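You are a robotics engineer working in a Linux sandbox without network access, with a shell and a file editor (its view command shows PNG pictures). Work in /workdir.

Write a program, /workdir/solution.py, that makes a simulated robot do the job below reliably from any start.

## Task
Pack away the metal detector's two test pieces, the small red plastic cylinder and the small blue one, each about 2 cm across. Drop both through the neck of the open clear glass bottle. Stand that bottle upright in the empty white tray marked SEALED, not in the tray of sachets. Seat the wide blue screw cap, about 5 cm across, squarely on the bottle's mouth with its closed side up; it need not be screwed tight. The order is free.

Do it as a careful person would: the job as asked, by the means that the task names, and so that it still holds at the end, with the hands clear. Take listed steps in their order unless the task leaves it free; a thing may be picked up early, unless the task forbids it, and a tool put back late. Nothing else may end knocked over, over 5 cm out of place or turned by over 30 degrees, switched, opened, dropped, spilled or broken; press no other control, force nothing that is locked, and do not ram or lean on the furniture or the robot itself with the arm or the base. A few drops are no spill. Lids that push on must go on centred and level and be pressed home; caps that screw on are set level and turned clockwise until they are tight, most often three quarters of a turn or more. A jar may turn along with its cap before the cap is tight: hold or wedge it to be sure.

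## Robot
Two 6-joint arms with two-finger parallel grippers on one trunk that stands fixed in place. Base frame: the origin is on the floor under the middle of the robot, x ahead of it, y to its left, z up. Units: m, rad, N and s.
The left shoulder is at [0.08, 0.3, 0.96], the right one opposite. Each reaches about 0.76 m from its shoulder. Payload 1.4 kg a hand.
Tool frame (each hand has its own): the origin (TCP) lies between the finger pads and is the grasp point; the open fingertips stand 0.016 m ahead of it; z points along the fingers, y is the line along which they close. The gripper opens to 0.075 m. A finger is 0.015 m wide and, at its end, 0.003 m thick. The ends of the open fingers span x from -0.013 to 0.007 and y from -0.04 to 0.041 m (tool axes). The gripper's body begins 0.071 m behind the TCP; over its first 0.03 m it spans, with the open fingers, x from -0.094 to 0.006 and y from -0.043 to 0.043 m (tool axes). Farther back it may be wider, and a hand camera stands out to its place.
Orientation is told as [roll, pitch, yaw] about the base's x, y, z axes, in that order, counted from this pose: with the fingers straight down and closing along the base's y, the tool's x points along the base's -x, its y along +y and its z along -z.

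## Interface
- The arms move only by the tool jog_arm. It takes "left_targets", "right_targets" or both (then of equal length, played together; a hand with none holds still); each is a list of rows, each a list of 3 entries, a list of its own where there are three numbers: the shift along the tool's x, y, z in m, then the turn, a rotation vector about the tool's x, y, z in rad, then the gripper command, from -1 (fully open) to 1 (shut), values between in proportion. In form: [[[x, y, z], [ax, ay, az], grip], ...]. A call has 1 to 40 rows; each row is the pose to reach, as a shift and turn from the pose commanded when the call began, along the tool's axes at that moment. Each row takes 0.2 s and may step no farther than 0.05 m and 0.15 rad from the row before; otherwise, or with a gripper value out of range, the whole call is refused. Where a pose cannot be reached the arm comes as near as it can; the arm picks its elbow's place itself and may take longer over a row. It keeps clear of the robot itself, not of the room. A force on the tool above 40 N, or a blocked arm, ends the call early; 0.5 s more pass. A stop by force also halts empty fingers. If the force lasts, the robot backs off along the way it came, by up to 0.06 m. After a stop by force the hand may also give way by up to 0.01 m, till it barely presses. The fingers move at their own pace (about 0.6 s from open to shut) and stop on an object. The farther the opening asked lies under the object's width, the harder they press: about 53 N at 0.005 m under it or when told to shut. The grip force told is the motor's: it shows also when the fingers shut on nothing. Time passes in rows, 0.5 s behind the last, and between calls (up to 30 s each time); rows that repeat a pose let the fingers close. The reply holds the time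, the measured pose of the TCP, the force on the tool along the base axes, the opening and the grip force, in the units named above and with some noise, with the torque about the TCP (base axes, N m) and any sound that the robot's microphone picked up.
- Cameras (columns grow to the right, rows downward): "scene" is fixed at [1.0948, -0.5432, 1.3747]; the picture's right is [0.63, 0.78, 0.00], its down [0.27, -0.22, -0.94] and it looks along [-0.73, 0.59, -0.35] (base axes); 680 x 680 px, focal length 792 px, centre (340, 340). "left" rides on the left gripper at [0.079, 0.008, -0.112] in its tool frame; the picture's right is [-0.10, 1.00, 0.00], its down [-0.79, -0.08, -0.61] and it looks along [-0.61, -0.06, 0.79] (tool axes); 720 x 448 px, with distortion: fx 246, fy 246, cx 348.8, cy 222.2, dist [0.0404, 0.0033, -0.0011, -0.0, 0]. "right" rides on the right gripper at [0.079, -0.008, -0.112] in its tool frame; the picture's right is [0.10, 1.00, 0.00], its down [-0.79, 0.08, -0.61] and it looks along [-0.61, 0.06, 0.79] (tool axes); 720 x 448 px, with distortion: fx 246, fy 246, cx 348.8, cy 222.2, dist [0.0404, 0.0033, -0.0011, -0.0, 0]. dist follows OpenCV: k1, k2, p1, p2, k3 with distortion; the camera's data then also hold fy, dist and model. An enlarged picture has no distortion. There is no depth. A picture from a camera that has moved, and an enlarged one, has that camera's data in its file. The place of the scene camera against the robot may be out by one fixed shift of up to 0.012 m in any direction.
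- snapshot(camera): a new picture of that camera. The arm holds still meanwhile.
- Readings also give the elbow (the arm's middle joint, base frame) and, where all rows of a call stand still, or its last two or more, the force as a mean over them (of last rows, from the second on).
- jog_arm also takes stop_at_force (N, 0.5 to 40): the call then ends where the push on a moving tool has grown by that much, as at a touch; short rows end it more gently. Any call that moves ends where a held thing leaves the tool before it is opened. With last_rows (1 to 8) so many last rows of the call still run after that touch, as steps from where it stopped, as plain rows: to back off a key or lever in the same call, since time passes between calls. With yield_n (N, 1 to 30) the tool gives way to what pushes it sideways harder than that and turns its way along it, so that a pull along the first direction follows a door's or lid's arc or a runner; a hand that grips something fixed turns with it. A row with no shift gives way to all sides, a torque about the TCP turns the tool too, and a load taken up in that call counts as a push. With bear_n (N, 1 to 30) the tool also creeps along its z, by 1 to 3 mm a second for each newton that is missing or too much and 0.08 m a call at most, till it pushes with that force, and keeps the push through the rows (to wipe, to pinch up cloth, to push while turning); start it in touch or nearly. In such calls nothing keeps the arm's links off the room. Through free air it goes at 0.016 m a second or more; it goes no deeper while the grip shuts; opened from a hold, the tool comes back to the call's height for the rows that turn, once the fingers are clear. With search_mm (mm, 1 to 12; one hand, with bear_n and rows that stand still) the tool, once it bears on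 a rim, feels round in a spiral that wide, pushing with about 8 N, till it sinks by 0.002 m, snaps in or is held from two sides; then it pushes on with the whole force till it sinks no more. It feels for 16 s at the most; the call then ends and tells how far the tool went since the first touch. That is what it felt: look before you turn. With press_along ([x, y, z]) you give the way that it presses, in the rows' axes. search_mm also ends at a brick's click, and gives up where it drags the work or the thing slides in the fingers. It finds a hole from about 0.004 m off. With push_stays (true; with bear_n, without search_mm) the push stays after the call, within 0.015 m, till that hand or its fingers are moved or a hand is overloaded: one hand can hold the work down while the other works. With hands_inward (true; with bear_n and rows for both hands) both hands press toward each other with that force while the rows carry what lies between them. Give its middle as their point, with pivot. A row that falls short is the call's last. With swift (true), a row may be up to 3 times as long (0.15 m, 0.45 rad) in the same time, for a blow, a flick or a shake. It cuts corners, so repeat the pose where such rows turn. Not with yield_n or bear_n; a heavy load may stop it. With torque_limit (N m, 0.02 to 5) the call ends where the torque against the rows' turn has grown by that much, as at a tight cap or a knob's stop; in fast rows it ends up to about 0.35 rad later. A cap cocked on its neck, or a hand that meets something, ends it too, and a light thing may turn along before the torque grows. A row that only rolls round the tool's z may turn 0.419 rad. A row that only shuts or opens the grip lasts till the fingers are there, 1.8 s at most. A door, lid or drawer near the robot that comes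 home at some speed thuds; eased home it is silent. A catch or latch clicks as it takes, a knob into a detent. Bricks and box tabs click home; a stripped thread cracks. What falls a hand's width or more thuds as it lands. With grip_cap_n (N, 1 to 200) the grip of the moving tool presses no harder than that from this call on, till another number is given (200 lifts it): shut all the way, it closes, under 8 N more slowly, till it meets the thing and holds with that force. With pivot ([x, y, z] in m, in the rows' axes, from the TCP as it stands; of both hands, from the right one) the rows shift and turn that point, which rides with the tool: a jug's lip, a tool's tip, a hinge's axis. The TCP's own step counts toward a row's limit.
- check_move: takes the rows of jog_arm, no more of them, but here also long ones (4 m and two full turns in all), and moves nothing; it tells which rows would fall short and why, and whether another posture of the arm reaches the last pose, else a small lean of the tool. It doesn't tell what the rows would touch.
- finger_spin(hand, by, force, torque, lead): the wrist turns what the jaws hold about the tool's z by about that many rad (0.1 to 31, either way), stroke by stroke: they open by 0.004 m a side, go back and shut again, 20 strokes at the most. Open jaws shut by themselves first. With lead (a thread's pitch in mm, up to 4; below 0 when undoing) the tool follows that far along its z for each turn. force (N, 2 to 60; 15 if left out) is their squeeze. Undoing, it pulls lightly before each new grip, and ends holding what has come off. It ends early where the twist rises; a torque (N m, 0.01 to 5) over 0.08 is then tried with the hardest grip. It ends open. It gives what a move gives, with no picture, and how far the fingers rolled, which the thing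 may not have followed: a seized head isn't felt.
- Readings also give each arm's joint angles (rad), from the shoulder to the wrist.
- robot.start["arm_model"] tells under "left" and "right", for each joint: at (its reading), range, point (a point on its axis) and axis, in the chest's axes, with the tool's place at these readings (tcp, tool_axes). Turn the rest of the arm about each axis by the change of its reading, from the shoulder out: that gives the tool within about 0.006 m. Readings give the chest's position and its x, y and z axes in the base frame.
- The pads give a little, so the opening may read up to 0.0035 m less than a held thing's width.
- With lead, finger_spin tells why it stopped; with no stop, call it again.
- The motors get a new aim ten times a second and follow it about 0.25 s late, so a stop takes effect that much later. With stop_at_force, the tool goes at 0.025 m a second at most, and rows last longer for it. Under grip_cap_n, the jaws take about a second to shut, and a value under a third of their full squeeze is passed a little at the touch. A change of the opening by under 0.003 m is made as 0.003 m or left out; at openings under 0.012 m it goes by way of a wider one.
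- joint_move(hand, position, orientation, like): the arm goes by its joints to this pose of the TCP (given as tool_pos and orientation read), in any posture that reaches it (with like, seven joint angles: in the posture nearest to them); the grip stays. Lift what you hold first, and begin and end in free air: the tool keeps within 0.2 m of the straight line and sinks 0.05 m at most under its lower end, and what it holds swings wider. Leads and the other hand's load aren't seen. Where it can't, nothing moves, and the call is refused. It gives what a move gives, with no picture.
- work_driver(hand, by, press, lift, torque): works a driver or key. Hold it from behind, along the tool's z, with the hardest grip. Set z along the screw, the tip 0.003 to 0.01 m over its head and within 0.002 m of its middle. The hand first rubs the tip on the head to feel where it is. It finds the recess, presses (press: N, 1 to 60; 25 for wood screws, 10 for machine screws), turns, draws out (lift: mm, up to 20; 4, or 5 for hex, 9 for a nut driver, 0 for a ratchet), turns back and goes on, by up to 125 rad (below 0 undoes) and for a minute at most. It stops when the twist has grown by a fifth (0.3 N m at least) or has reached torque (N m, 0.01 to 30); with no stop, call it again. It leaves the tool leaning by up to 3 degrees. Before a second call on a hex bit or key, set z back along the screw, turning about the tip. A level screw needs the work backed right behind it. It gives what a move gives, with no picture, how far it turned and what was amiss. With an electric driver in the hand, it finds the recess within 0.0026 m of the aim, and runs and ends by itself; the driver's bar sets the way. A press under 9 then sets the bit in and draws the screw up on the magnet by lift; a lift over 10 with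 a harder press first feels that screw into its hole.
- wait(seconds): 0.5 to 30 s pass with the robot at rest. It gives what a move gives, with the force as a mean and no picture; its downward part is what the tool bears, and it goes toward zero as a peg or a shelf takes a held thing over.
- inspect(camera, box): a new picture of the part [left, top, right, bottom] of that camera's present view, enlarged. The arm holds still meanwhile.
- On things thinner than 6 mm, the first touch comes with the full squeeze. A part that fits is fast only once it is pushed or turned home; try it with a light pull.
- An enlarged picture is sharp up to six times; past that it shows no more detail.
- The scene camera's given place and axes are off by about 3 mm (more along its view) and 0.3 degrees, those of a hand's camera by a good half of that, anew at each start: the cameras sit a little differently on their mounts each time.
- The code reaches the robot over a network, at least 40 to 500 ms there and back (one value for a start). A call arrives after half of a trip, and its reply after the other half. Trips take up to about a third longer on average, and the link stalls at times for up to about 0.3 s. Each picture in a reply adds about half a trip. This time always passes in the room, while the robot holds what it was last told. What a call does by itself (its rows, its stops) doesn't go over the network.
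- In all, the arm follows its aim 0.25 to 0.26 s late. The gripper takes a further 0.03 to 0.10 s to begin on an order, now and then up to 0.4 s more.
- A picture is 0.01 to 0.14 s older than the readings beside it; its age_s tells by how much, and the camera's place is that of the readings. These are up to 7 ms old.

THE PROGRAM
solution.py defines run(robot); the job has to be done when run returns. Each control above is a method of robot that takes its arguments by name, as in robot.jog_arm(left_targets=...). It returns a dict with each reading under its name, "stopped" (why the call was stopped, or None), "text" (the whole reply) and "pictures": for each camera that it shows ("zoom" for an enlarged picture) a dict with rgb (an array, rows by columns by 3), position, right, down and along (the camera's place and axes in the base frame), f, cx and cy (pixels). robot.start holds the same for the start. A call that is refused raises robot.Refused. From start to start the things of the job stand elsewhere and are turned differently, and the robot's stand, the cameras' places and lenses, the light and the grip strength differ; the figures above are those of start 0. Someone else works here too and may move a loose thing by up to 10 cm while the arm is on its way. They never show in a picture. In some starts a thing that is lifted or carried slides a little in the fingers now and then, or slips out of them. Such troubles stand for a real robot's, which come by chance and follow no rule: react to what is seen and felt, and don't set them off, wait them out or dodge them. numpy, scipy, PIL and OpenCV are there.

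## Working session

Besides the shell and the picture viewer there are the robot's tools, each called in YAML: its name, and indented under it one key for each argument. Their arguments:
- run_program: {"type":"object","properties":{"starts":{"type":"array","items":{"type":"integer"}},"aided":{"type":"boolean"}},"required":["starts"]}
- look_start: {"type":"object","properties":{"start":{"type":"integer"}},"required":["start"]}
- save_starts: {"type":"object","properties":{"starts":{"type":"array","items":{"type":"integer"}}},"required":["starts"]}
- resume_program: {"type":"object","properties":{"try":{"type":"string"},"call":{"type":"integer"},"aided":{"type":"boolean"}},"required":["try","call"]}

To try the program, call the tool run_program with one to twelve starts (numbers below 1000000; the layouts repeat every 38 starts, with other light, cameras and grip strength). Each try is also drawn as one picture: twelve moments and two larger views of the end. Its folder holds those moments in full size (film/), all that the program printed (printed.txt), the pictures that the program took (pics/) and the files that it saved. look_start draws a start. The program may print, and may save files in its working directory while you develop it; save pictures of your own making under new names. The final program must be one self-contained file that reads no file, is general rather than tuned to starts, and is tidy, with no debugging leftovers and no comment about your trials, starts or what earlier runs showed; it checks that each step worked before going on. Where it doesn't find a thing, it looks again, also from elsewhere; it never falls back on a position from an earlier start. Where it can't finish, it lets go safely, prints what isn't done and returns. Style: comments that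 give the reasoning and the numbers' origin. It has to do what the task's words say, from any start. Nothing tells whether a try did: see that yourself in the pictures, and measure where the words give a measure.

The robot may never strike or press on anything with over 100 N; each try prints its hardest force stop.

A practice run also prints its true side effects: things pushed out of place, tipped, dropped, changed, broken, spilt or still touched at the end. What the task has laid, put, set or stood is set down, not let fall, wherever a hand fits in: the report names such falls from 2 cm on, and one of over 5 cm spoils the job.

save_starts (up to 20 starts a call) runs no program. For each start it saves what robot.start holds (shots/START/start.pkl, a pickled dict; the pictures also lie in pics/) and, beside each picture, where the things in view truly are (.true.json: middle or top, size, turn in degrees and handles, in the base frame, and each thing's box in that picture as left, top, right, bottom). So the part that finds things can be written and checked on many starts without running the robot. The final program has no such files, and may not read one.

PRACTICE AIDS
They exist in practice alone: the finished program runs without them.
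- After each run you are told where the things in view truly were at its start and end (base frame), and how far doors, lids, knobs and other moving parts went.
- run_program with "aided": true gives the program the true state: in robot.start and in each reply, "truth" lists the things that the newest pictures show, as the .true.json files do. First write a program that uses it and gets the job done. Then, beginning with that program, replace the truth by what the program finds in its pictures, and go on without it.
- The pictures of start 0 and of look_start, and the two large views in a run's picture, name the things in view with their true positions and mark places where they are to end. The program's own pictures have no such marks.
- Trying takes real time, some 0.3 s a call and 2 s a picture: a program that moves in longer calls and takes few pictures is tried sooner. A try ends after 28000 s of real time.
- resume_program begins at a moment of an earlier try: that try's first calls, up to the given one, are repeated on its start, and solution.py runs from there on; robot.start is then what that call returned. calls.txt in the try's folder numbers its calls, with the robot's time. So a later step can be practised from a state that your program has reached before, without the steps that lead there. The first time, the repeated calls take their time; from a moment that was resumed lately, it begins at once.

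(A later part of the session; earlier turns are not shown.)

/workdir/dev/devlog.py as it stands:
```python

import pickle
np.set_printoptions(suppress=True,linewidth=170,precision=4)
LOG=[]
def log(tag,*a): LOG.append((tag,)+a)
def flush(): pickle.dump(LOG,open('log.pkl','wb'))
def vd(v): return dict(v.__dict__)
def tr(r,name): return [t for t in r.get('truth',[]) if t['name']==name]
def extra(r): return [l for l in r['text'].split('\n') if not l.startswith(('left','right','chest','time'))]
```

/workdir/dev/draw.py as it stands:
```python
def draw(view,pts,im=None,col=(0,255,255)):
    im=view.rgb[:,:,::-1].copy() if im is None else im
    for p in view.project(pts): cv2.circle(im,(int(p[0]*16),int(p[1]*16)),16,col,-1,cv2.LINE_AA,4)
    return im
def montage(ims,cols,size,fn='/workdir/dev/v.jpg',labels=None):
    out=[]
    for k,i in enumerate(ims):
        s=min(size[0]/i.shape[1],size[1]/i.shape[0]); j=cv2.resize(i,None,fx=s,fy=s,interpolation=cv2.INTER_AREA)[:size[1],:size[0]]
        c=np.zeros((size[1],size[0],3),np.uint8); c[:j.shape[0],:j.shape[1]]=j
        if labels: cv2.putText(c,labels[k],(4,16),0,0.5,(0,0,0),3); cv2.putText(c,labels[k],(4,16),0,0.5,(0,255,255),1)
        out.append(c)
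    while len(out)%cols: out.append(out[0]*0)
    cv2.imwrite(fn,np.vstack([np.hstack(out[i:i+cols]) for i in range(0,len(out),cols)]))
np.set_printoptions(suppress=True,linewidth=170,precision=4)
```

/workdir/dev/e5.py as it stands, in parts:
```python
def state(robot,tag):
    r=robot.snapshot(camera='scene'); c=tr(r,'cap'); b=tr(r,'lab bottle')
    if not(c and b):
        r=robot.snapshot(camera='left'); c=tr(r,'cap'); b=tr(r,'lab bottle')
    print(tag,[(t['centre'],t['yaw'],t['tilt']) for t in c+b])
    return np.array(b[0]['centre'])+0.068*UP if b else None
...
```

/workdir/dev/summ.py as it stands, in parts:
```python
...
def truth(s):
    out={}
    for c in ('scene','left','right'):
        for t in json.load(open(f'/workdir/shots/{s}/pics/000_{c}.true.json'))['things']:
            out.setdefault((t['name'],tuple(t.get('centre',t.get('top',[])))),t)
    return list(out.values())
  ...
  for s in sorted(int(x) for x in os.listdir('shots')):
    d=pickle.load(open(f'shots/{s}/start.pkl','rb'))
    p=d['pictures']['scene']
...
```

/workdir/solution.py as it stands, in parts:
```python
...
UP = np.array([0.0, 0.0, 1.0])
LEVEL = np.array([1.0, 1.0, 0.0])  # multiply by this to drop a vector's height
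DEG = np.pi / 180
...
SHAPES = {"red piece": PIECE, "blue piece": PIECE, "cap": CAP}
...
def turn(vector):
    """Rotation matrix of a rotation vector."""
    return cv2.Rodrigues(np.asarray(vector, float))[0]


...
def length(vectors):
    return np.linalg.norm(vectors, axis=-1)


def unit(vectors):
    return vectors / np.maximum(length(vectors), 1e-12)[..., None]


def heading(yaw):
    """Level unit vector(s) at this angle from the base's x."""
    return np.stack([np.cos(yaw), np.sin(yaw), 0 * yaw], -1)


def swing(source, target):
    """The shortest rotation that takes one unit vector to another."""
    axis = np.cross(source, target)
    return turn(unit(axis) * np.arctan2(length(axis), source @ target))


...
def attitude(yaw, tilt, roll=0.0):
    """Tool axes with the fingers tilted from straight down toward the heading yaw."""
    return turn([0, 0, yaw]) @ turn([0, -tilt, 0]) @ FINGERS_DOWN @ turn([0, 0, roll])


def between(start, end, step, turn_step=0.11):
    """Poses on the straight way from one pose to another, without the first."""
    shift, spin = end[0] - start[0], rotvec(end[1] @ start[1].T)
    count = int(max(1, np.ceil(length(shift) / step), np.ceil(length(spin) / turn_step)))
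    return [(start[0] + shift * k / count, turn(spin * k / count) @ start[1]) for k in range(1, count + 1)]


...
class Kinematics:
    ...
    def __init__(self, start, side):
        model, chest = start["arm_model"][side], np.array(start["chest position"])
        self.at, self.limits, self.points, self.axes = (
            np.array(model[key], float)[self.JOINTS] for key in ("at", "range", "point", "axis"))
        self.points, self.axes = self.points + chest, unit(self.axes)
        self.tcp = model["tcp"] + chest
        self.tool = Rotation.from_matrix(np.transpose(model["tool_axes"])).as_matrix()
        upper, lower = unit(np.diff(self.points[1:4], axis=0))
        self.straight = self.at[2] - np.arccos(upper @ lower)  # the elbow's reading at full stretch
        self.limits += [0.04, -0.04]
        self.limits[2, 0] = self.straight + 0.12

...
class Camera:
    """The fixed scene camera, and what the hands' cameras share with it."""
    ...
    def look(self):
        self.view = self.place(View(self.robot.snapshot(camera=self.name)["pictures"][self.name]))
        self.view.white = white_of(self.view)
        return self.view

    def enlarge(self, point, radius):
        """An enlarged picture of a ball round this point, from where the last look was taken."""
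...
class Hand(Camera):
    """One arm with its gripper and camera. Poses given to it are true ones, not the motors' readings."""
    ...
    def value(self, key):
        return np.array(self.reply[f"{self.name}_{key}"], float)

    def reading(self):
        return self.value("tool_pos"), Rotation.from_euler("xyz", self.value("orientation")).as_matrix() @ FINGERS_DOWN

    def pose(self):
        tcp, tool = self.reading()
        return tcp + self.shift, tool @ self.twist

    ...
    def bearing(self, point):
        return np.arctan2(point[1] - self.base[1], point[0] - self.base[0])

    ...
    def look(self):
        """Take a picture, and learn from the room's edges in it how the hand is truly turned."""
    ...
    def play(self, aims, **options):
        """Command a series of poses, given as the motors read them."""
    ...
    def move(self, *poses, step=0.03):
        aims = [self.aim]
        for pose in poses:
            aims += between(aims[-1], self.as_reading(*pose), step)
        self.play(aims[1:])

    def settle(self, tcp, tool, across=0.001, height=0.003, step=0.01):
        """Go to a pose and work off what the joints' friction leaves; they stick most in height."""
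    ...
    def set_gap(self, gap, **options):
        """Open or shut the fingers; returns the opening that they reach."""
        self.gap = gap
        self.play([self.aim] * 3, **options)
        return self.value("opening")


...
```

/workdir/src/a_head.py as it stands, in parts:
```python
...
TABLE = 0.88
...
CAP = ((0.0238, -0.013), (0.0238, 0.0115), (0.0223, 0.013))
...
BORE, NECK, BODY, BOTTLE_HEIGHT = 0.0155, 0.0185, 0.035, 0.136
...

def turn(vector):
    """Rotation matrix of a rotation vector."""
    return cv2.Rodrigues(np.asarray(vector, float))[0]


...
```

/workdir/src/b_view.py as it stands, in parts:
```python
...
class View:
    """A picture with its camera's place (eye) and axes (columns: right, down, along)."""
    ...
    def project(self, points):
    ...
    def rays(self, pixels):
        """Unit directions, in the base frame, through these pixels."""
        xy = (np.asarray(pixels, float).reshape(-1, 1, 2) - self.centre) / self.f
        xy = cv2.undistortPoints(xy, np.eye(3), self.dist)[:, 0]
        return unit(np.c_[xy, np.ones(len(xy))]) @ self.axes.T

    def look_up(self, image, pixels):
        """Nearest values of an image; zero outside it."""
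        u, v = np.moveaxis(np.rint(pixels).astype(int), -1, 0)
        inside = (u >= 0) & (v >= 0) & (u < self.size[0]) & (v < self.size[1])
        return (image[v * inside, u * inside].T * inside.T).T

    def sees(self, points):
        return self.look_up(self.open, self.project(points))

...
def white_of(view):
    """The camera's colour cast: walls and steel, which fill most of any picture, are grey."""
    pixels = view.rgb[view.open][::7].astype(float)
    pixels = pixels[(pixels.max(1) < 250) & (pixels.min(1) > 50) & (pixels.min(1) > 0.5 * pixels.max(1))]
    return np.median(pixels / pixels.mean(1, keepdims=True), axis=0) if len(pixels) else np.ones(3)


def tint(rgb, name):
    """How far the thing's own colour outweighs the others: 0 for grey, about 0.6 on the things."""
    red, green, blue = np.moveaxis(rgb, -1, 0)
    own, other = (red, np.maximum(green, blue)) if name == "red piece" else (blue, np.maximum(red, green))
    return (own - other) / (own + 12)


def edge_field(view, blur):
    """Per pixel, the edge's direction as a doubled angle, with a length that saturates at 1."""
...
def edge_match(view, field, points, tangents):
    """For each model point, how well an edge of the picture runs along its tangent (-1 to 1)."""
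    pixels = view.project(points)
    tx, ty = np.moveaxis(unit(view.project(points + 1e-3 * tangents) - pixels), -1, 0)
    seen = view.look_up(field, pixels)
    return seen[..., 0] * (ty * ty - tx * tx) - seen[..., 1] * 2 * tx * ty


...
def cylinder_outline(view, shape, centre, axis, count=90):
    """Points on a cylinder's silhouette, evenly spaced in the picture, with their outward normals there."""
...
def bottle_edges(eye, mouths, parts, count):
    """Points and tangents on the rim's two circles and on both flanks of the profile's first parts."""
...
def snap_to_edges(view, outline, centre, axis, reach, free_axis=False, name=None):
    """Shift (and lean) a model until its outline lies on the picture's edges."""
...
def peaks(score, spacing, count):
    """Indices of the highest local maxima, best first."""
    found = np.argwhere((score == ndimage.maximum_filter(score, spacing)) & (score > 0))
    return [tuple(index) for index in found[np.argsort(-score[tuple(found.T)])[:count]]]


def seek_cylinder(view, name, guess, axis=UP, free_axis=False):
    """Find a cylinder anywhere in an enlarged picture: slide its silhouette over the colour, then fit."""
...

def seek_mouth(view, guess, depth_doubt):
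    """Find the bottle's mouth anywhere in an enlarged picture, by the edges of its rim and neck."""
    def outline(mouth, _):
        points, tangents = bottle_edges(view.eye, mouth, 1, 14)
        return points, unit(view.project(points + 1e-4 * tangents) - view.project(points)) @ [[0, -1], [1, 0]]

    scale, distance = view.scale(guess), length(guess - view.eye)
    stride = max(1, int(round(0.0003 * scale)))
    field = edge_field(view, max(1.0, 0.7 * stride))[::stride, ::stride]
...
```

```bash
cd /workdir; python3 - <<'E'
s=open('src/b_view.py').read()
i=s.index("def seek_mouth")
s=s[:i]+'''def mouth_outline(view, mouth, parts=1):
    points, tangents = bottle_edges(view.eye, mouth, parts, 14)
    return points, unit(view.project(points + 1e-4 * tangents) - view.project(points)) @ [[0, -1], [1, 0]]


def seek_mouth(view, guess, depth_doubt, side_doubt=1.0):
    """Find the bottle's mouth in an enlarged picture, by the edges of its rim and neck."""
    scale, distance = view.scale(guess), length(guess - view.eye)
    stride = max(1, int(round(0.0003 * scale)))
    field = edge_field(view, max(1.0, 0.7 * stride))[::stride, ::stride]
    pad = int(0.04 * scale / stride)
    rows, columns = field.shape[:2]
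    cos, sin = (np.pad(field[..., k], pad) for k in (0, 1))
    allowed = length(np.indices((columns, rows)).T * stride - view.project(guess)) < side_doubt * scale
    starts = []
    # Steps of 2.5 % in distance change the rim's radius by less than half a millimetre.
    count = int(np.ceil(depth_doubt / distance / 0.025))
    for ratio in 1.025 ** np.arange(-count, count + 1):
        mouth = view.eye + ratio * (guess - view.eye)
        points, normals = mouth_outline(view, mouth)
        offsets = np.clip(np.rint((view.project(points) - view.project(mouth)) / stride).astype(int) + pad, 0, 2 * pad)
        score = np.zeros((rows, columns), np.float32)
        for (u, v), (nx, ny) in zip(offsets, normals.tolist()):
            score += (nx * nx - ny * ny) * cos[v:v + rows, u:u + columns] + 2 * nx * ny * sin[v:v + rows, u:u + columns]
        v, u = np.unravel_index((score * allowed).argmax(), score.shape)
        ray = view.rays([u * stride, v * stride])[0]
        starts.append((score[v, u], view.eye + ray * ((mouth - view.eye) @ view.axes[:, 2]) / (ray @ view.axes[:, 2])))
    fits, sharp = [], edge_field(view, 1.0)
    for _, start in sorted(starts, key=lambda start: -start[0])[:3]:
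        mouth = snap_to_edges(view, lambda mouth, _: mouth_outline(view, mouth), start, UP, 0.0007 * scale)[0]
        points, tangents = bottle_edges(view.eye, mouth, 1, 20)
        fits.append((mouth, UP, edge_match(view, sharp, points, tangents).mean() / max(view.sees(points).mean(), 0.5)))
    return max(fits, key=lambda fit: fit[2])


def hide_cylinder(view, name, centre, axis):
    outline = view.project(cylinder_outline(view, SHAPES[name], centre, axis)[0])
    covered = cv2.fillConvexPoly(np.zeros(view.open.shape, np.uint8), outline.astype(np.int32), 1)
    view.open &= cv2.dilate(covered, np.ones((9, 9), np.uint8)) == 0

'''
open('src/b_view.py','w').write(s)
s=open('dev/e5.py').read()
s=s[:s.index("def run")]+'''
def both(h,M):
    h.look(); p,R=h.pose(); v=h.enlarge(p-0.02*UP,0.045); v.open[:]=True
    c,a,q=seek_cylinder(v,'cap',p-0.007*UP,free_axis=True); hide_cylinder(v,'cap',c,a); m,_,q2=seek_mouth(v,M,0.004,0.008); log('both',vd(v),c,a,m)
    print('cap-mouth',((c-m)*1e3).round(1),'axis',a[:2],'q %.2f %.2f'%(q,q2),'mouth',m,'inhand',(R.T@(c-p)*1e3).round(1))
    return p,R,c,a,m
def run(robot):
    h=Hand(robot,'left'); C=np.array(tr(robot.start,'cap')[0]['centre'])
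    h.move((np.array([0.32,0.3,1.02]),attitude(0,0.35)),(np.array([0.38,0.3,1.05]),attitude(0,0.7))); h.look(); h.look()
    tilt=45*DEG; A=attitude(h.bearing(C),tilt); u=heading(h.bearing(C))
    h.gap=0.06
    h.move((C-0.04*u+0.07*UP,A)); h.settle(C-0.03*u+0.045*UP,A,0.003); h.look(); v=h.enlarge(C,0.045); c,a,q=seek_cylinder(v,'cap',C); log('cap',vd(v),c,a); print('cap',c,q)
    G=c+0.007*UP; h.settle(G+0.03*UP,A,0.002); h.settle(G,A,0.0015,0.002)
    print('open',h.set_gap(0,grip_cap_n=40),h.value('grasp_force'))
    h.move((G+0.04*UP-0.02*u,A),(np.r_[(G-0.02*u)[:2],1.07],A),step=0.015)
    P=np.array([0.48,0.25,1.08]); h.move((P,A),(P,attitude(0,80*DEG,-110*DEG))); sc=Camera(robot,'scene'); sc.look(); log('under',vd(sc.enlarge(P,0.05))); h.move((P,A))
    M=state(robot,'lifted')
    A=attitude(h.bearing(M),tilt); H=M+0.042*UP
    h.move((H-0.02*heading(h.bearing(M))+0.01*UP,A),step=0.015); h.settle(H,A)
    p,R,c,a,m=both(h,M); S=swing(a,UP); A=S@R; off=S@(p-c); h.settle(m+0.028*UP+off,A)
    for k in range(4):
        p,R,c,a,m=both(h,m); state(robot,'hover'); off=p-c
        if k and length((c-m)[:2])<0.0008: break
        h.settle(m+0.020*UP+off,A,0.0007,0.002)
    for k in range(7):
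        p,R=h.pose(); h.play([(h.aim[0]-0.005*UP+0.5*(m+off-p)*LEVEL,h.aim[1])]); print(((h.pose()[0]-off-m)*1e3).round(1),h.value('force'),extra(h.reply))
    state(robot,'down'); h.look(); v=h.enlarge(m,0.045); log('down',vd(v))
    if 0:
        try: h.play([h.aim]*15,bear_n=25,press_along=(-UP@h.aim[1]).tolist())
        except Setback as e: print(e)
        print(h.pose()[0]-off-m,h.value('force'),extra(h.reply)); state(robot,'pressed'); h.aim=h.reading()
    h.play([(h.aim[0]*LEVEL+h.reading()[0]*UP,h.aim[1])])
    h.set_gap(0.07); state(robot,'released'); p,R=h.pose()
    h.move((p+0.03*UP-0.03*u,R),(p+0.04*UP-0.1*u,R),step=0.01); state(robot,'away'); sc.look(); log('end',vd(sc.enlarge(m,0.05)))
    flush()
'''
open('dev/e5.py','w').write(s)
E
cat src/*.py dev/devlog.py dev/e5.py > solution.py
cat > dev/lib.py <<'E'
import pickle,time,glob,sys,os,json
for f in sorted(glob.glob('/workdir/src/*.py'))+['/workdir/dev/draw.py']: exec(compile(open(f).read(),f,'exec'))
def mk(d):
    v=View.__new__(View); v.__dict__.update(d); v.open=v.open.copy(); return v
def last(start): return sorted(glob.glob(f'/workdir/runs/*_start{start}'))[-1]
def load(run): return pickle.load(open(run+'/log.pkl','rb'))
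E
```

```text
(no output)
```

run_program:
  starts: [5]
  aided: true

```text
start 5: the program ran to its end; ended at 58 s after 58 calls; force stops 0; side effects: none; picture: runs/008_start5/film.png
truly, at the start (base frame, m): test piece middle [0.579, 0.059, 0.891], turned 132.0 degrees; lab bottle middle [0.62, 0.239, 0.948], turned 67.0 degrees; test piece middle [0.49, 0.202, 0.891], turned 118.0 degrees; tray middle [0.57, -0.189, 0.9], turned -13.0 degrees; cap middle [0.53, 0.26, 0.893], turned 90.0 degrees; powder sachet middle [0.529, 0.346, 0.888], turned 89.0 degrees; powder sachet middle [0.527, 0.417, 0.888], turned 88.0 degrees; powder sachet middle [0.527, 0.417, 0.896], turned 87.0 degrees; powder sachet middle [0.614, 0.346, 0.896], turned 92.0 degrees; powder sachet middle [0.527, 0.484, 0.888], turned 93.0 degrees; powder sachet middle [0.527, 0.484, 0.896], turned 90.0 degrees; tray middle [0.57, 0.45, 0.895], turned -90.0 degrees; powder sachet middle [0.615, 0.415, 0.896], turned 90.0 degrees; powder sachet middle [0.526, 0.553, 0.888], turned 91.0 degrees; powder sachet middle [0.614, 0.484, 0.888], turned 89.0 degrees; powder sachet middle [0.614, 0.484, 0.896], turned 89.0 degrees
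truly, at the end (base frame, m): test piece middle [0.579, 0.059, 0.891], turned 132.0 degrees; lab bottle middle [0.621, 0.239, 0.948], turned 67.0 degrees; test piece middle [0.49, 0.202, 0.891], turned 118.0 degrees; tray middle [0.57, -0.189, 0.9], turned -13.0 degrees; cap middle [0.621, 0.239, 1.013], turned 97.0 degrees; powder sachet middle [0.528, 0.347, 0.888], turned 89.0 degrees; powder sachet middle [0.614, 0.347, 0.896], turned 92.0 degrees; powder sachet middle [0.614, 0.347, 0.888], turned 91.0 degrees; powder sachet middle [0.527, 0.417, 0.896], turned 87.0 degrees; powder sachet middle [0.527, 0.417, 0.888], turned 88.0 degrees; powder sachet middle [0.615, 0.415, 0.896], turned 90.0 degrees; powder sachet middle [0.615, 0.415, 0.888], turned 89.0 degrees; tray middle [0.57, 0.451, 0.895], turned -90.0 degrees; powder sachet middle [0.527, 0.484, 0.896], turned 90.0 degrees; powder sachet middle [0.527, 0.484, 0.888], turned 93.0 degrees; powder sachet middle [0.614, 0.485, 0.896], turned 88.0 degrees
cap [0.5313 0.2607 0.892 ] 0.9531817
open 0.0458 34.7
lifted [([0.482, 0.251, 1.079], 95.0, 1), ([0.62, 0.239, 0.948], 67.0, 0)]
cap-mouth [ 5.1 -0.6 40.1] axis [ 0.0167 -0.0037] q 0.86 0.79 mouth [0.6193 0.2411 1.0159] inhand [-1.9  1.9  4.5]
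cap-mouth [-0.3  0.2 26.1] axis [ 0.0129 -0.0017] q 0.85 0.75 mouth [0.6198 0.2411 1.0163] inhand [-2.8  2.1  4. ]
hover [([0.619, 0.239, 1.043], 97.0, 1), ([0.62, 0.239, 0.948], 67.0, 0)]
cap-mouth [ 0.  -0.1 19.7] axis [ 0.0109 -0.0056] q 0.87 0.73 mouth [0.6196 0.2413 1.0168] inhand [-1.4  2.2  4.7]
hover [([0.619, 0.239, 1.037], 97.0, 1), ([0.62, 0.239, 0.948], 67.0, 0)]
[-1.  -0.2 14.8] [ 8.8 -1.3  3.6] []
[-0.3 -0.2 10.2] [ 7.6 -2.   2.6] []
[0.1 0.4 5.5] [ 7.  -1.   2.5] []
[ 0.3  0.4 -0.3] [ 6.9 -1.7  2.9] []
[-0.7  0.3 -3.7] [ 7.5 -0.5  2.9] []
[ 0.4  0.2 -4.5] [ 2.6 -0.3  1.7] []
[ 0.9  0.1 -4.7] [ 6.1 -1.7  4.6] []
down [([0.62, 0.239, 1.014], 97.0, 0), ([0.62, 0.239, 0.948], 67.0, 0)]
released [([0.621, 0.239, 1.013], 97.0, 0), ([0.621, 0.239, 0.948], 67.0, 0)]
away [([0.621, 0.239, 1.013], 97.0, 0), ([0.621, 0.239, 0.948], 67.0, 0)]
```

```bash
cd /workdir; python3 - <<'E'
exec(open('dev/lib.py').read())
ims=[]
for e in load(last(5)):
    v=mk(e[1]); im=v.rgb[:,:,::-1].copy()
    if e[0]=='both': im=draw(v,np.vstack([cylinder_outline(v,CAP,e[2],e[3])[0],bottle_edges(v.eye,e[4],2,6)[0]]))
    if e[0] in('both','down','cap'): im=im[::-1,::-1]
    ims.append(im)
montage([ims[1],ims[2]]+ims[-4:],3,(520,400))
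E
tail -22 runs/008_start5/calls.txt | tr '\n' ';'
```

```text
37 42.5 s snapshot;38 43.5 s jog_arm;39 43.6 s snapshot;40 43.8 s inspect;41 44.3 s snapshot;42 45.3 s jog_arm;43 46.4 s jog_arm;44 47.2 s jog_arm;45 48.0 s jog_arm;46 48.9 s jog_arm;47 49.7 s jog_arm;48 50.6 s jog_arm;49 50.7 s snapshot;50 51.0 s snapshot;51 51.2 s inspect;52 52.1 s jog_arm;53 53.6 s jog_arm;54 53.7 s snapshot;55 57.0 s jog_arm;56 57.2 s snapshot;57 57.4 s snapshot;58 57.6 s inspect;
```

View /workdir/dev/v.jpg

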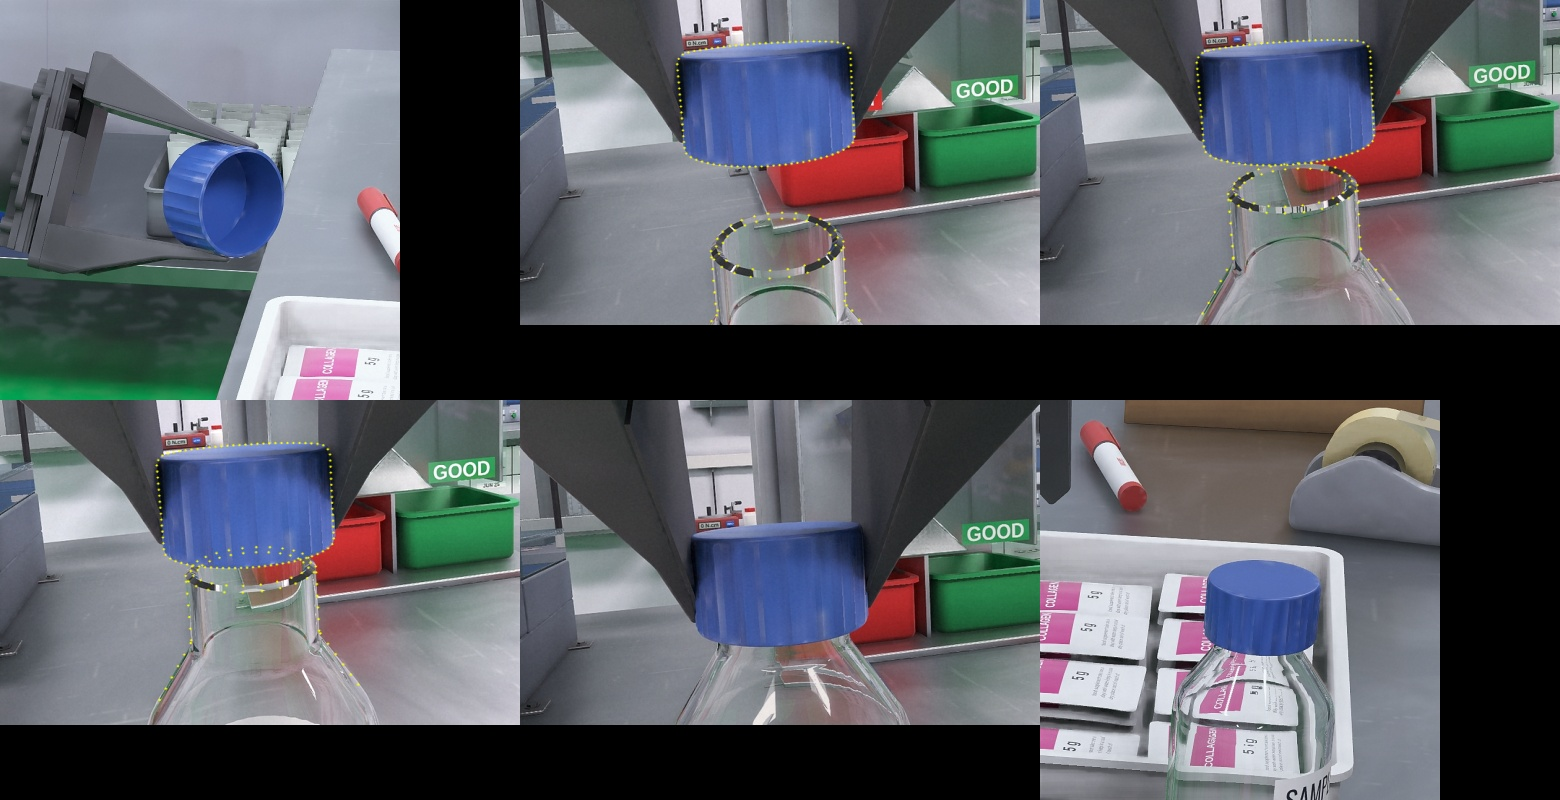

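```bash
cd /workdir; python3 - <<'E'
import pickle
d=pickle.load(open('shots/5/start.pkl','rb'))
s=open('dev/e5.py').read()
s=s[:s.index("def both")]+'AM='+repr(d['arm_model'])+'''
def run(robot):
    print([k for k in robot.start if k in('arm_model','pictures')])
    robot.start.setdefault('arm_model',AM)
    h=Hand(robot,'left'); h.gap=0
    if robot.start['time']>49:
      for f in (8,20):
        try: h.play([h.aim]*12,bear_n=f,press_along=(-UP@h.aim[1]).tolist())
        except Setback as e: print(e)
        print(h.pose()[0],h.value('force'),extra(h.reply)); state(robot,'pressed'); h.aim=h.reading()
      p,R=h.pose(); h.move((p-0.006*UP,turn([0,0,-0.6])@R)); print(h.pose()[0],h.value('force'),extra(h.reply)); state(robot,'turned')
    else: state(robot,'before')
    h.set_gap(0.07); print(extra(h.reply)); state(robot,'released'); p,R=h.pose(); u=unit(R[:,2]*LEVEL)
    h.move((p+0.03*UP-0.03*u,R),(p+0.04*UP-0.1*u,R),step=0.01); state(robot,'away')
'''
open('dev/e6.py','w').write(s)
E
cat src/*.py dev/devlog.py dev/e6.py > solution.py
```

```text
(no output)
```

resume_program:
  try: "008_start5"
  call: 48
  aided: true

```text
start 5: the program ran to its end; ended at 65 s after 10 calls; force stops 0; side effects: sachet tray was pushed out of place; sachet tray is still touched; picture: runs/009_start5/film.png
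truly, at the start (base frame, m): test piece middle [0.579, 0.059, 0.891], turned 132.0 degrees; lab bottle middle [0.62, 0.239, 0.948], turned 67.0 degrees; test piece middle [0.49, 0.202, 0.891], turned 118.0 degrees; tray middle [0.57, -0.189, 0.9], turned -13.0 degrees; cap middle [0.53, 0.26, 0.893], turned 90.0 degrees; powder sachet middle [0.529, 0.346, 0.888], turned 89.0 degrees; powder sachet middle [0.527, 0.417, 0.888], turned 88.0 degrees; powder sachet middle [0.527, 0.417, 0.896], turned 87.0 degrees; powder sachet middle [0.614, 0.346, 0.896], turned 92.0 degrees; powder sachet middle [0.527, 0.484, 0.888], turned 93.0 degrees; powder sachet middle [0.527, 0.484, 0.896], turned 90.0 degrees; tray middle [0.57, 0.45, 0.895], turned -90.0 degrees; powder sachet middle [0.615, 0.415, 0.896], turned 90.0 degrees; powder sachet middle [0.526, 0.553, 0.888], turned 91.0 degrees; powder sachet middle [0.614, 0.484, 0.888], turned 89.0 degrees; powder sachet middle [0.614, 0.484, 0.896], turned 89.0 degrees
truly, at the end (base frame, m): test piece middle [0.579, 0.059, 0.891], turned 132.0 degrees; lab bottle middle [0.647, 0.227, 0.948], turned 62.0 degrees; test piece middle [0.49, 0.202, 0.891], turned 118.0 degrees; tray middle [0.57, -0.189, 0.9], turned -13.0 degrees; cap middle [0.647, 0.227, 1.013], turned 65.0 degrees; powder sachet middle [0.564, 0.389, 0.896], turned 81.0 degrees; powder sachet middle [0.48, 0.405, 0.888], turned 78.0 degrees; powder sachet middle [0.577, 0.456, 0.896], turned 80.0 degrees; powder sachet middle [0.577, 0.456, 0.888], turned 78.0 degrees; powder sachet middle [0.492, 0.474, 0.896], turned 77.0 degrees; powder sachet middle [0.492, 0.474, 0.888], turned 77.0 degrees; tray middle [0.54, 0.499, 0.895], turned -101.0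 degrees; powder sachet middle [0.589, 0.524, 0.896], turned 78.0 degrees; powder sachet middle [0.504, 0.54, 0.896], turned 79.0 degrees; powder sachet middle [0.589, 0.524, 0.888], turned 78.0 degrees; powder sachet middle [0.504, 0.54, 0.888], turned 82.0 degrees
['pictures', 'arm_model']
[0.6233 0.2387 1.0129] [ 4.1 -1.3  7.3] []
pressed [([0.627, 0.238, 1.013], 98.0, 0), ([0.627, 0.238, 0.948], 67.0, 0)]
[0.6478 0.2363 1.0082] [ 0.9 -0.5 11.8] []
pressed [([0.65, 0.236, 1.013], 98.0, 0), ([0.65, 0.236, 0.948], 69.0, 0)]
[0.6466 0.2347 1.0071] [ 0.4  0.3 11.6] []
turned [([0.647, 0.232, 1.014], 63.0, 2), ([0.649, 0.232, 0.949], 60.0, 2)]
[]
released [([0.647, 0.228, 1.013], 65.0, 0), ([0.647, 0.228, 0.948], 61.0, 0)]
away [([0.647, 0.227, 1.013], 65.0, 0), ([0.647, 0.227, 0.948], 62.0, 0)]
```

resume_program:
  try: "008_start5"
  call: 45
  aided: true

```text
start 5: the program ran to its end; ended at 54 s after 5 calls; force stops 0; side effects: none; picture: runs/010_start5/film.png
truly, at the start (base frame, m): test piece middle [0.579, 0.059, 0.891], turned 132.0 degrees; lab bottle middle [0.62, 0.239, 0.948], turned 67.0 degrees; test piece middle [0.49, 0.202, 0.891], turned 118.0 degrees; tray middle [0.57, -0.189, 0.9], turned -13.0 degrees; cap middle [0.53, 0.26, 0.893], turned 90.0 degrees; powder sachet middle [0.529, 0.346, 0.888], turned 89.0 degrees; powder sachet middle [0.527, 0.417, 0.888], turned 88.0 degrees; powder sachet middle [0.527, 0.417, 0.896], turned 87.0 degrees; powder sachet middle [0.614, 0.346, 0.896], turned 92.0 degrees; powder sachet middle [0.527, 0.484, 0.888], turned 93.0 degrees; powder sachet middle [0.527, 0.484, 0.896], turned 90.0 degrees; tray middle [0.57, 0.45, 0.895], turned -90.0 degrees; powder sachet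 middle [0.615, 0.415, 0.896], turned 90.0 degrees; powder sachet middle [0.526, 0.553, 0.888], turned 91.0 degrees; powder sachet middle [0.614, 0.484, 0.888], turned 89.0 degrees; powder sachet middle [0.614, 0.484, 0.896], turned 89.0 degrees
truly, at the end (base frame, m): test piece middle [0.579, 0.059, 0.891], turned 132.0 degrees; lab bottle middle [0.62, 0.239, 0.948], turned 67.0 degrees; test piece middle [0.49, 0.202, 0.891], turned 118.0 degrees; tray middle [0.57, -0.189, 0.9], turned -13.0 degrees; cap middle [0.62, 0.239, 1.013], turned 98.0 degrees; powder sachet middle [0.528, 0.347, 0.888], turned 89.0 degrees; powder sachet middle [0.614, 0.347, 0.896], turned 92.0 degrees; powder sachet middle [0.527, 0.417, 0.896], turned 87.0 degrees; powder sachet middle [0.527, 0.417, 0.888], turned 88.0 degrees; powder sachet middle [0.615, 0.415, 0.896], turned 90.0 degrees; tray middle [0.57, 0.451, 0.895], turned -90.0 degrees; powder sachet middle [0.527, 0.484, 0.896], turned 90.0 degrees; powder sachet middle [0.527, 0.484, 0.888], turned 93.0 degrees; desiccant canister middle [0.579, -0.431, 0.894], turned 80.0 degrees; powder sachet middle [0.614, 0.485, 0.896], turned 88.0 degrees; powder sachet middle [0.614, 0.485, 0.888], turned 88.0 degrees
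['pictures', 'arm_model']
before [([0.62, 0.239, 1.017], 97.0, 1), ([0.62, 0.239, 0.948], 67.0, 0)]
[]
released [([0.62, 0.239, 1.013], 98.0, 0), ([0.62, 0.239, 0.948], 67.0, 0)]
away [([0.62, 0.239, 1.013], 98.0, 0), ([0.62, 0.239, 0.948], 67.0, 0)]
```

```bash
cd /workdir; cat > src/c_search.py <<'E'

# ---------------------------------------------------------------- searching the table

def on_level(view, pixels, height):
    """Where the lines of sight through these pixels come down to this height."""
    rays = view.rays(pixels)
    return view.eye + rays * (height - view.eye[2]) / np.minimum(rays[:, 2:], -1e-3)


def in_workspace(points):
    """In front of the robot, and no more than a hand's width beyond either shoulder's reach of 0.76 m."""
    x, y = points[..., 0], points[..., 1]
    return (x > 0.3) & (np.hypot(x - 0.08, np.abs(y) - 0.3) < 0.84)


def colour_mask(view, name):
    return (tint(cv2.blur(view.rgb, (3, 3)) / view.white, name) > 0.22) & view.open


def cylinder_candidates(view, name, count=3):
    """Places of the colour patches that look most like the cylinder standing on the table."""
    labels, boxes, middles = cv2.connectedComponentsWithStats(colour_mask(view, name).astype(np.uint8))[1:]
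    places = on_level(view, np.nan_to_num(middles), TABLE + SHAPES[name][-1][1])
    scored = []
    for label in np.flatnonzero(in_workspace(places) & (boxes[:, 4] > 20)):
        outline = view.project(cylinder_outline(view, SHAPES[name], places[label], UP, 24)[0])
        model = cv2.fillConvexPoly(np.zeros(labels.shape, np.uint8), np.rint(outline).astype(np.int32), 1) > 0
        shared = (labels[model] == label).sum()
        scored.append((shared / (model.sum() + boxes[label, 4] - shared), label))
    return [places[label] for overlap, label in sorted(scored, reverse=True)[:count] if overlap > 0.15]


def mouth_candidates(view, count=4):
    """Places where the edges in the picture best follow the whole outline of an upright bottle."""
    pixels = np.indices(view.size // 2).T * 2
    places = on_level(view, pixels, TABLE + BOTTLE_HEIGHT).reshape(*pixels.shape[:2], 3)
    possible, field = in_workspace(places), edge_field(view, 0.9)
    score = np.zeros(possible.shape)
    score[possible] = np.concatenate([edge_match(view, field, *bottle_edges(view.eye, some, 4, 6)).mean(-1)
                                      for some in np.array_split(places[possible], 20)])
    return [places[index] for index in peaks(score, 15, count)]


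class Tray:
    """A rectangular tray, by the middle of its rim and the heading of its long side."""

    def __init__(self, size, centre, yaw):
        self.half, self.centre, self.yaw = np.array(size[:2]) / 2, centre, yaw
        self.axes = turn([0, 0, yaw])

    def outside(self, points):
        """Level distance from the rim's outer edge; negative inside."""
        beyond = np.abs(((points - self.centre) @ self.axes)[..., :2]) - self.half + TRAY_CORNER
        return length(np.maximum(beyond, 0)) + np.minimum(beyond.max(-1), 0) - TRAY_CORNER

    def floor_points(self):
        grid = np.array(list(itertools.product(np.linspace(-0.7, 0.7, 30), repeat=2))) * self.half
        return self.centre + np.c_[grid, np.zeros(len(grid))] @ self.axes.T


def find_tray(view, size, cell=0.002):
    """The best match of a tray's rim, with its quality, in the picture laid flat at the rim's height."""
    middle, count = np.array([0.6, 0.0, TABLE + size[2]]), int(1.5 / cell)
    cells = (np.indices((count, count)).T - (count - 1) / 2) * cell
    places = middle + np.dstack([cells, np.zeros((count, count))])
    pixels = view.project(places).astype(np.float32)
    grey = cv2.GaussianBlur(cv2.cvtColor(view.rgb, cv2.COLOR_RGB2GRAY).astype(np.float32), (0, 0), 0.7)
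    flat = cv2.GaussianBlur(cv2.remap(grey, pixels, None, cv2.INTER_LINEAR), (0, 0), 0.6)
    usable = ndimage.binary_erosion(view.look_up(view.open, pixels), iterations=3) & (places[..., 0] > 0.3)
    slope = np.dstack(np.gradient(flat)[::-1])
    slope = (slope / np.hypot(length(slope), 2.0)[..., None] * usable[..., None]).astype(np.float32)
    best = (0.0, None)
    for yaw in np.arange(0, 90, 2) * DEG:
        warp = cv2.getRotationMatrix2D(((count - 1) / 2,) * 2, yaw / DEG, 1)
        turned = cv2.warpAffine(slope, warp, (count, count)) @ warp[:, :2].T.astype(np.float32)
        rising = turned ** 3
        for quarter, sides in enumerate((size[:2], size[1::-1])):
            scores = []
            for axis in (0, 1):
                run = cv2.blur(rising[..., axis], (1, int((sides[1 - axis] - 2 * TRAY_CORNER) / cell))[::1 - 2 * axis])
                outer, inner = (int(round((sides[axis] / 2 - inset) / cell)) for inset in (0, TRAY_RIM))
                for sign in (-1, 1):
                    # The white rim is lit from above: brighter than the wall inside it and, but for glare,
                    # than what lies outside.
                    falls, rises = (sign * np.roll(run, -sign * offset, 1 - axis) for offset in (outer, inner))
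                    scores.append((np.maximum(-falls, 0.5 * falls) + np.maximum(rises, -0.3 * rises)) / 2)
            score = 0.7 * np.mean(scores, 0) + 0.3 * np.min(scores, 0)
            v, u = np.unravel_index(score.argmax(), score.shape)
            centre = middle + turn([0, 0, yaw]) @ np.r_[cells[v, u], 0]
            if score[v, u] > best[0] and in_workspace(centre):
                best = (score[v, u], Tray(size, centre, yaw + quarter * np.pi / 2))
    return best[::-1]


def sachet_share(view, tray):
    """The share of the tray's inside that shows the sachets' magenta print."""
    red, green, blue = (view.look_up(view.rgb, view.project(tray.floor_points())) / view.white).T
    return np.mean((red > 1.2 * green + 5) & (blue > 1.1 * green + 5))

E
python3 - <<'E'
s=open('src/a_head.py').read()
s=s.replace("\n\ndef turn(",'''SEALED_TRAY, SACHET_TRAY = (0.2, 0.16, 0.04), (0.3, 0.19, 0.03)
TRAY_RIM, TRAY_CORNER, TRAY_FLOOR = 0.008, 0.02, 0.004


def turn(''',1)
open('src/a_head.py','w').write(s)
exec(open('dev/lib.py').read()); sys.path.insert(0,'dev'); from summ import truth
for s in range(20):
    v=View(pickle.load(open(f'shots/{s}/start.pkl','rb'))['pictures']['scene']); v.white=white_of(v); T=truth(s)
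    out=[]
    def rank(c,n,dz=0):
        d=[min(length(x-t['centre']-dz*UP) for t in T if t['name']==n) for x in c]
        return next(('%d(%.0f)'%(i,x*1e3) for i,x in enumerate(d) if x<0.05),'-')+'/%d'%len(c)
    for n in SHAPES: out.append(rank(cylinder_candidates(v,n),'cap' if n=='cap' else 'test piece'))
    t=time.time(); out.append('B '+rank(mouth_candidates(v),'lab bottle',0.068)); t1=time.time()
    for size in (SEALED_TRAY,SACHET_TRAY):
        tr,q=find_tray(v,size); g=[t for t in T if t['name']=='tray' and t['size'][0]==size[0]][0]
        out.append('T q%.2f d%.0f y%.0f s%.2f'%(q,1e3*length((tr.centre-g['centre'])[:2]),(tr.yaw/DEG-g['yaw']+90)%180-90,sachet_share(v,tr)))
    print(s,*out,'%.1f %.1f'%(t1-t,time.time()-t1),sep='  ')
E
```

```text
0  0(8)/3  0(6)/3  0(5)/2  B 1(13)/4  T q0.44 d478 y-20 s0.14  T q0.34 d562 y-70 s0.00  0.7 3.0
1  0(21)/3  0(20)/3  0(25)/3  B 1(33)/4  T q0.47 d736 y-31 s0.13  T q0.35 d49 y0 s0.19  0.8 3.2
2  0(35)/3  0(30)/3  0(37)/3  B -/4  T q0.48 d682 y88 s0.15  T q0.39 d47 y0 s0.21  0.8 3.2
3  0(22)/3  0(16)/3  0(21)/3  B 0(26)/4  T q0.53 d630 y9 s0.17  T q0.52 d531 y80 s0.00  0.9 3.2
4  -/3  0(35)/3  0(43)/2  B -/4  T q0.31 d778 y33 s0.00  T q0.24 d431 y0 s0.00  0.7 3.2
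5  0(9)/3  0(10)/2  0(9)/2  B -/4  T q0.49 d686 y13 s0.16  T q0.40 d11 y2 s0.18  0.8 3.6
6  0(8)/2  0(8)/3  0(6)/3  B 0(11)/4  T q0.47 d3 y0 s0.00  T q0.39 d682 y6 s0.00  0.9 3.3
7  0(6)/3  0(9)/2  0(7)/2  B 0(6)/4  T q0.47 d24 y1 s0.00  T q0.38 d681 y-8 s0.00  0.8 3.0
8  0(19)/1  0(24)/3  0(16)/3  B 0(30)/4  T q0.32 d33 y-2 s0.00  T q0.31 d702 y16 s0.00  0.8 3.1
9  0(5)/2  0(4)/3  0(2)/3  B 0(11)/4  T q0.34 d54 y-90 s0.00  T q0.34 d515 y2 s0.00  0.9 3.2
10  0(17)/3  0(16)/2  0(11)/2  B 0(25)/4  T q0.71 d519 y1 s0.19  T q0.41 d17 y0 s0.22  0.5 3.2
11  0(23)/3  0(13)/3  1(11)/3  B 0(30)/4  T q0.31 d76 y2 s0.00  T q0.35 d636 y-36 s0.00  0.6 3.1
12  0(34)/3  0(33)/3  0(35)/3  B 0(48)/4  T q0.49 d782 y-58 s0.14  T q0.39 d67 y0 s0.20  0.7 3.4
13  0(22)/1  0(22)/2  0(18)/2  B 0(31)/4  T q0.45 d23 y1 s0.00  T q0.37 d638 y-18 s0.00  0.7 3.3
14  0(14)/1  0(13)/2  0(8)/2  B 0(18)/4  T q0.44 d28 y89 s0.00  T q0.43 d778 y88 s0.00  0.8 3.0
15  0(15)/1  0(11)/2  0(10)/3  B 1(27)/4  T q0.39 d18 y2 s0.00  T q0.35 d760 y46 s0.00  0.6 3.1
16  0(15)/3  0(16)/2  0(4)/2  B 1(24)/4  T q0.40 d581 y-87 s0.19  T q0.35 d658 y-4 s0.00  0.6 3.2
17  0(1)/3  0(4)/3  0(1)/3  B 0(8)/4  T q0.50 d638 y-87 s0.26  T q0.49 d7 y0 s0.23  0.8 3.3
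18  0(32)/3  0(36)/2  0(17)/2  B 1(35)/4  T q0.45 d626 y-90 s0.20  T q0.41 d732 y0 s0.00  0.7 3.7
19  0(22)/1  1(8)/3  0(11)/3  B 0(31)/4  T q0.45 d28 y-90 s0.00  T q0.39 d541 y-24 s0.00  0.6 3.5
```

```bash
cd /workdir; cat > dev/e7.py <<'E'
def run(robot):
    hands=[Hand(robot,s) for s in('left','right')]
    for h in hands:
        sg=np.sign(h.base[1]); p,R=h.pose()
        h.move((np.array([min(p[0],0.33),p[1],p[2]+0.05]),attitude(0,0.05)),(np.array([0.32,0.3*sg,1.02]),attitude(0,0.35)),(np.array([0.36,0.23*sg,1.13]),attitude(-0.35*sg,37*DEG)))
    for h in hands+[Camera(robot,'scene')]:
        T=robot.snapshot(camera=h.name)['truth']
        v=h.look(); log('look',h.name,vd(v),T)
        for t in T:
            X=np.array(t['centre'])
            if not v.sees(X): continue
            if t['name'] in('cap','test piece'): log(t['name'],h.name,vd(h.enlarge(X,0.04)),X)
            if t['name']=='lab bottle': log('bottle',h.name,vd(h.enlarge(X+0.055*UP,0.05)),X+0.068*UP)
        for c in mouth_candidates(v,3): log('cand',h.name,vd(h.enlarge(c-0.013*UP,0.05)),c)
    h=hands[0]; h.play(between(h.aim,(np.array([0.36,0.3,1.2]),attitude(0,0.2)),0.03)); log('text',h.reply['text'],h.reply['stopped'])
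    flush()
E
cat src/*.py dev/devlog.py dev/e7.py > solution.py; df -h . | tail -1
```

```text
/dev/vda        252G  1.7G   80G   3% /
```

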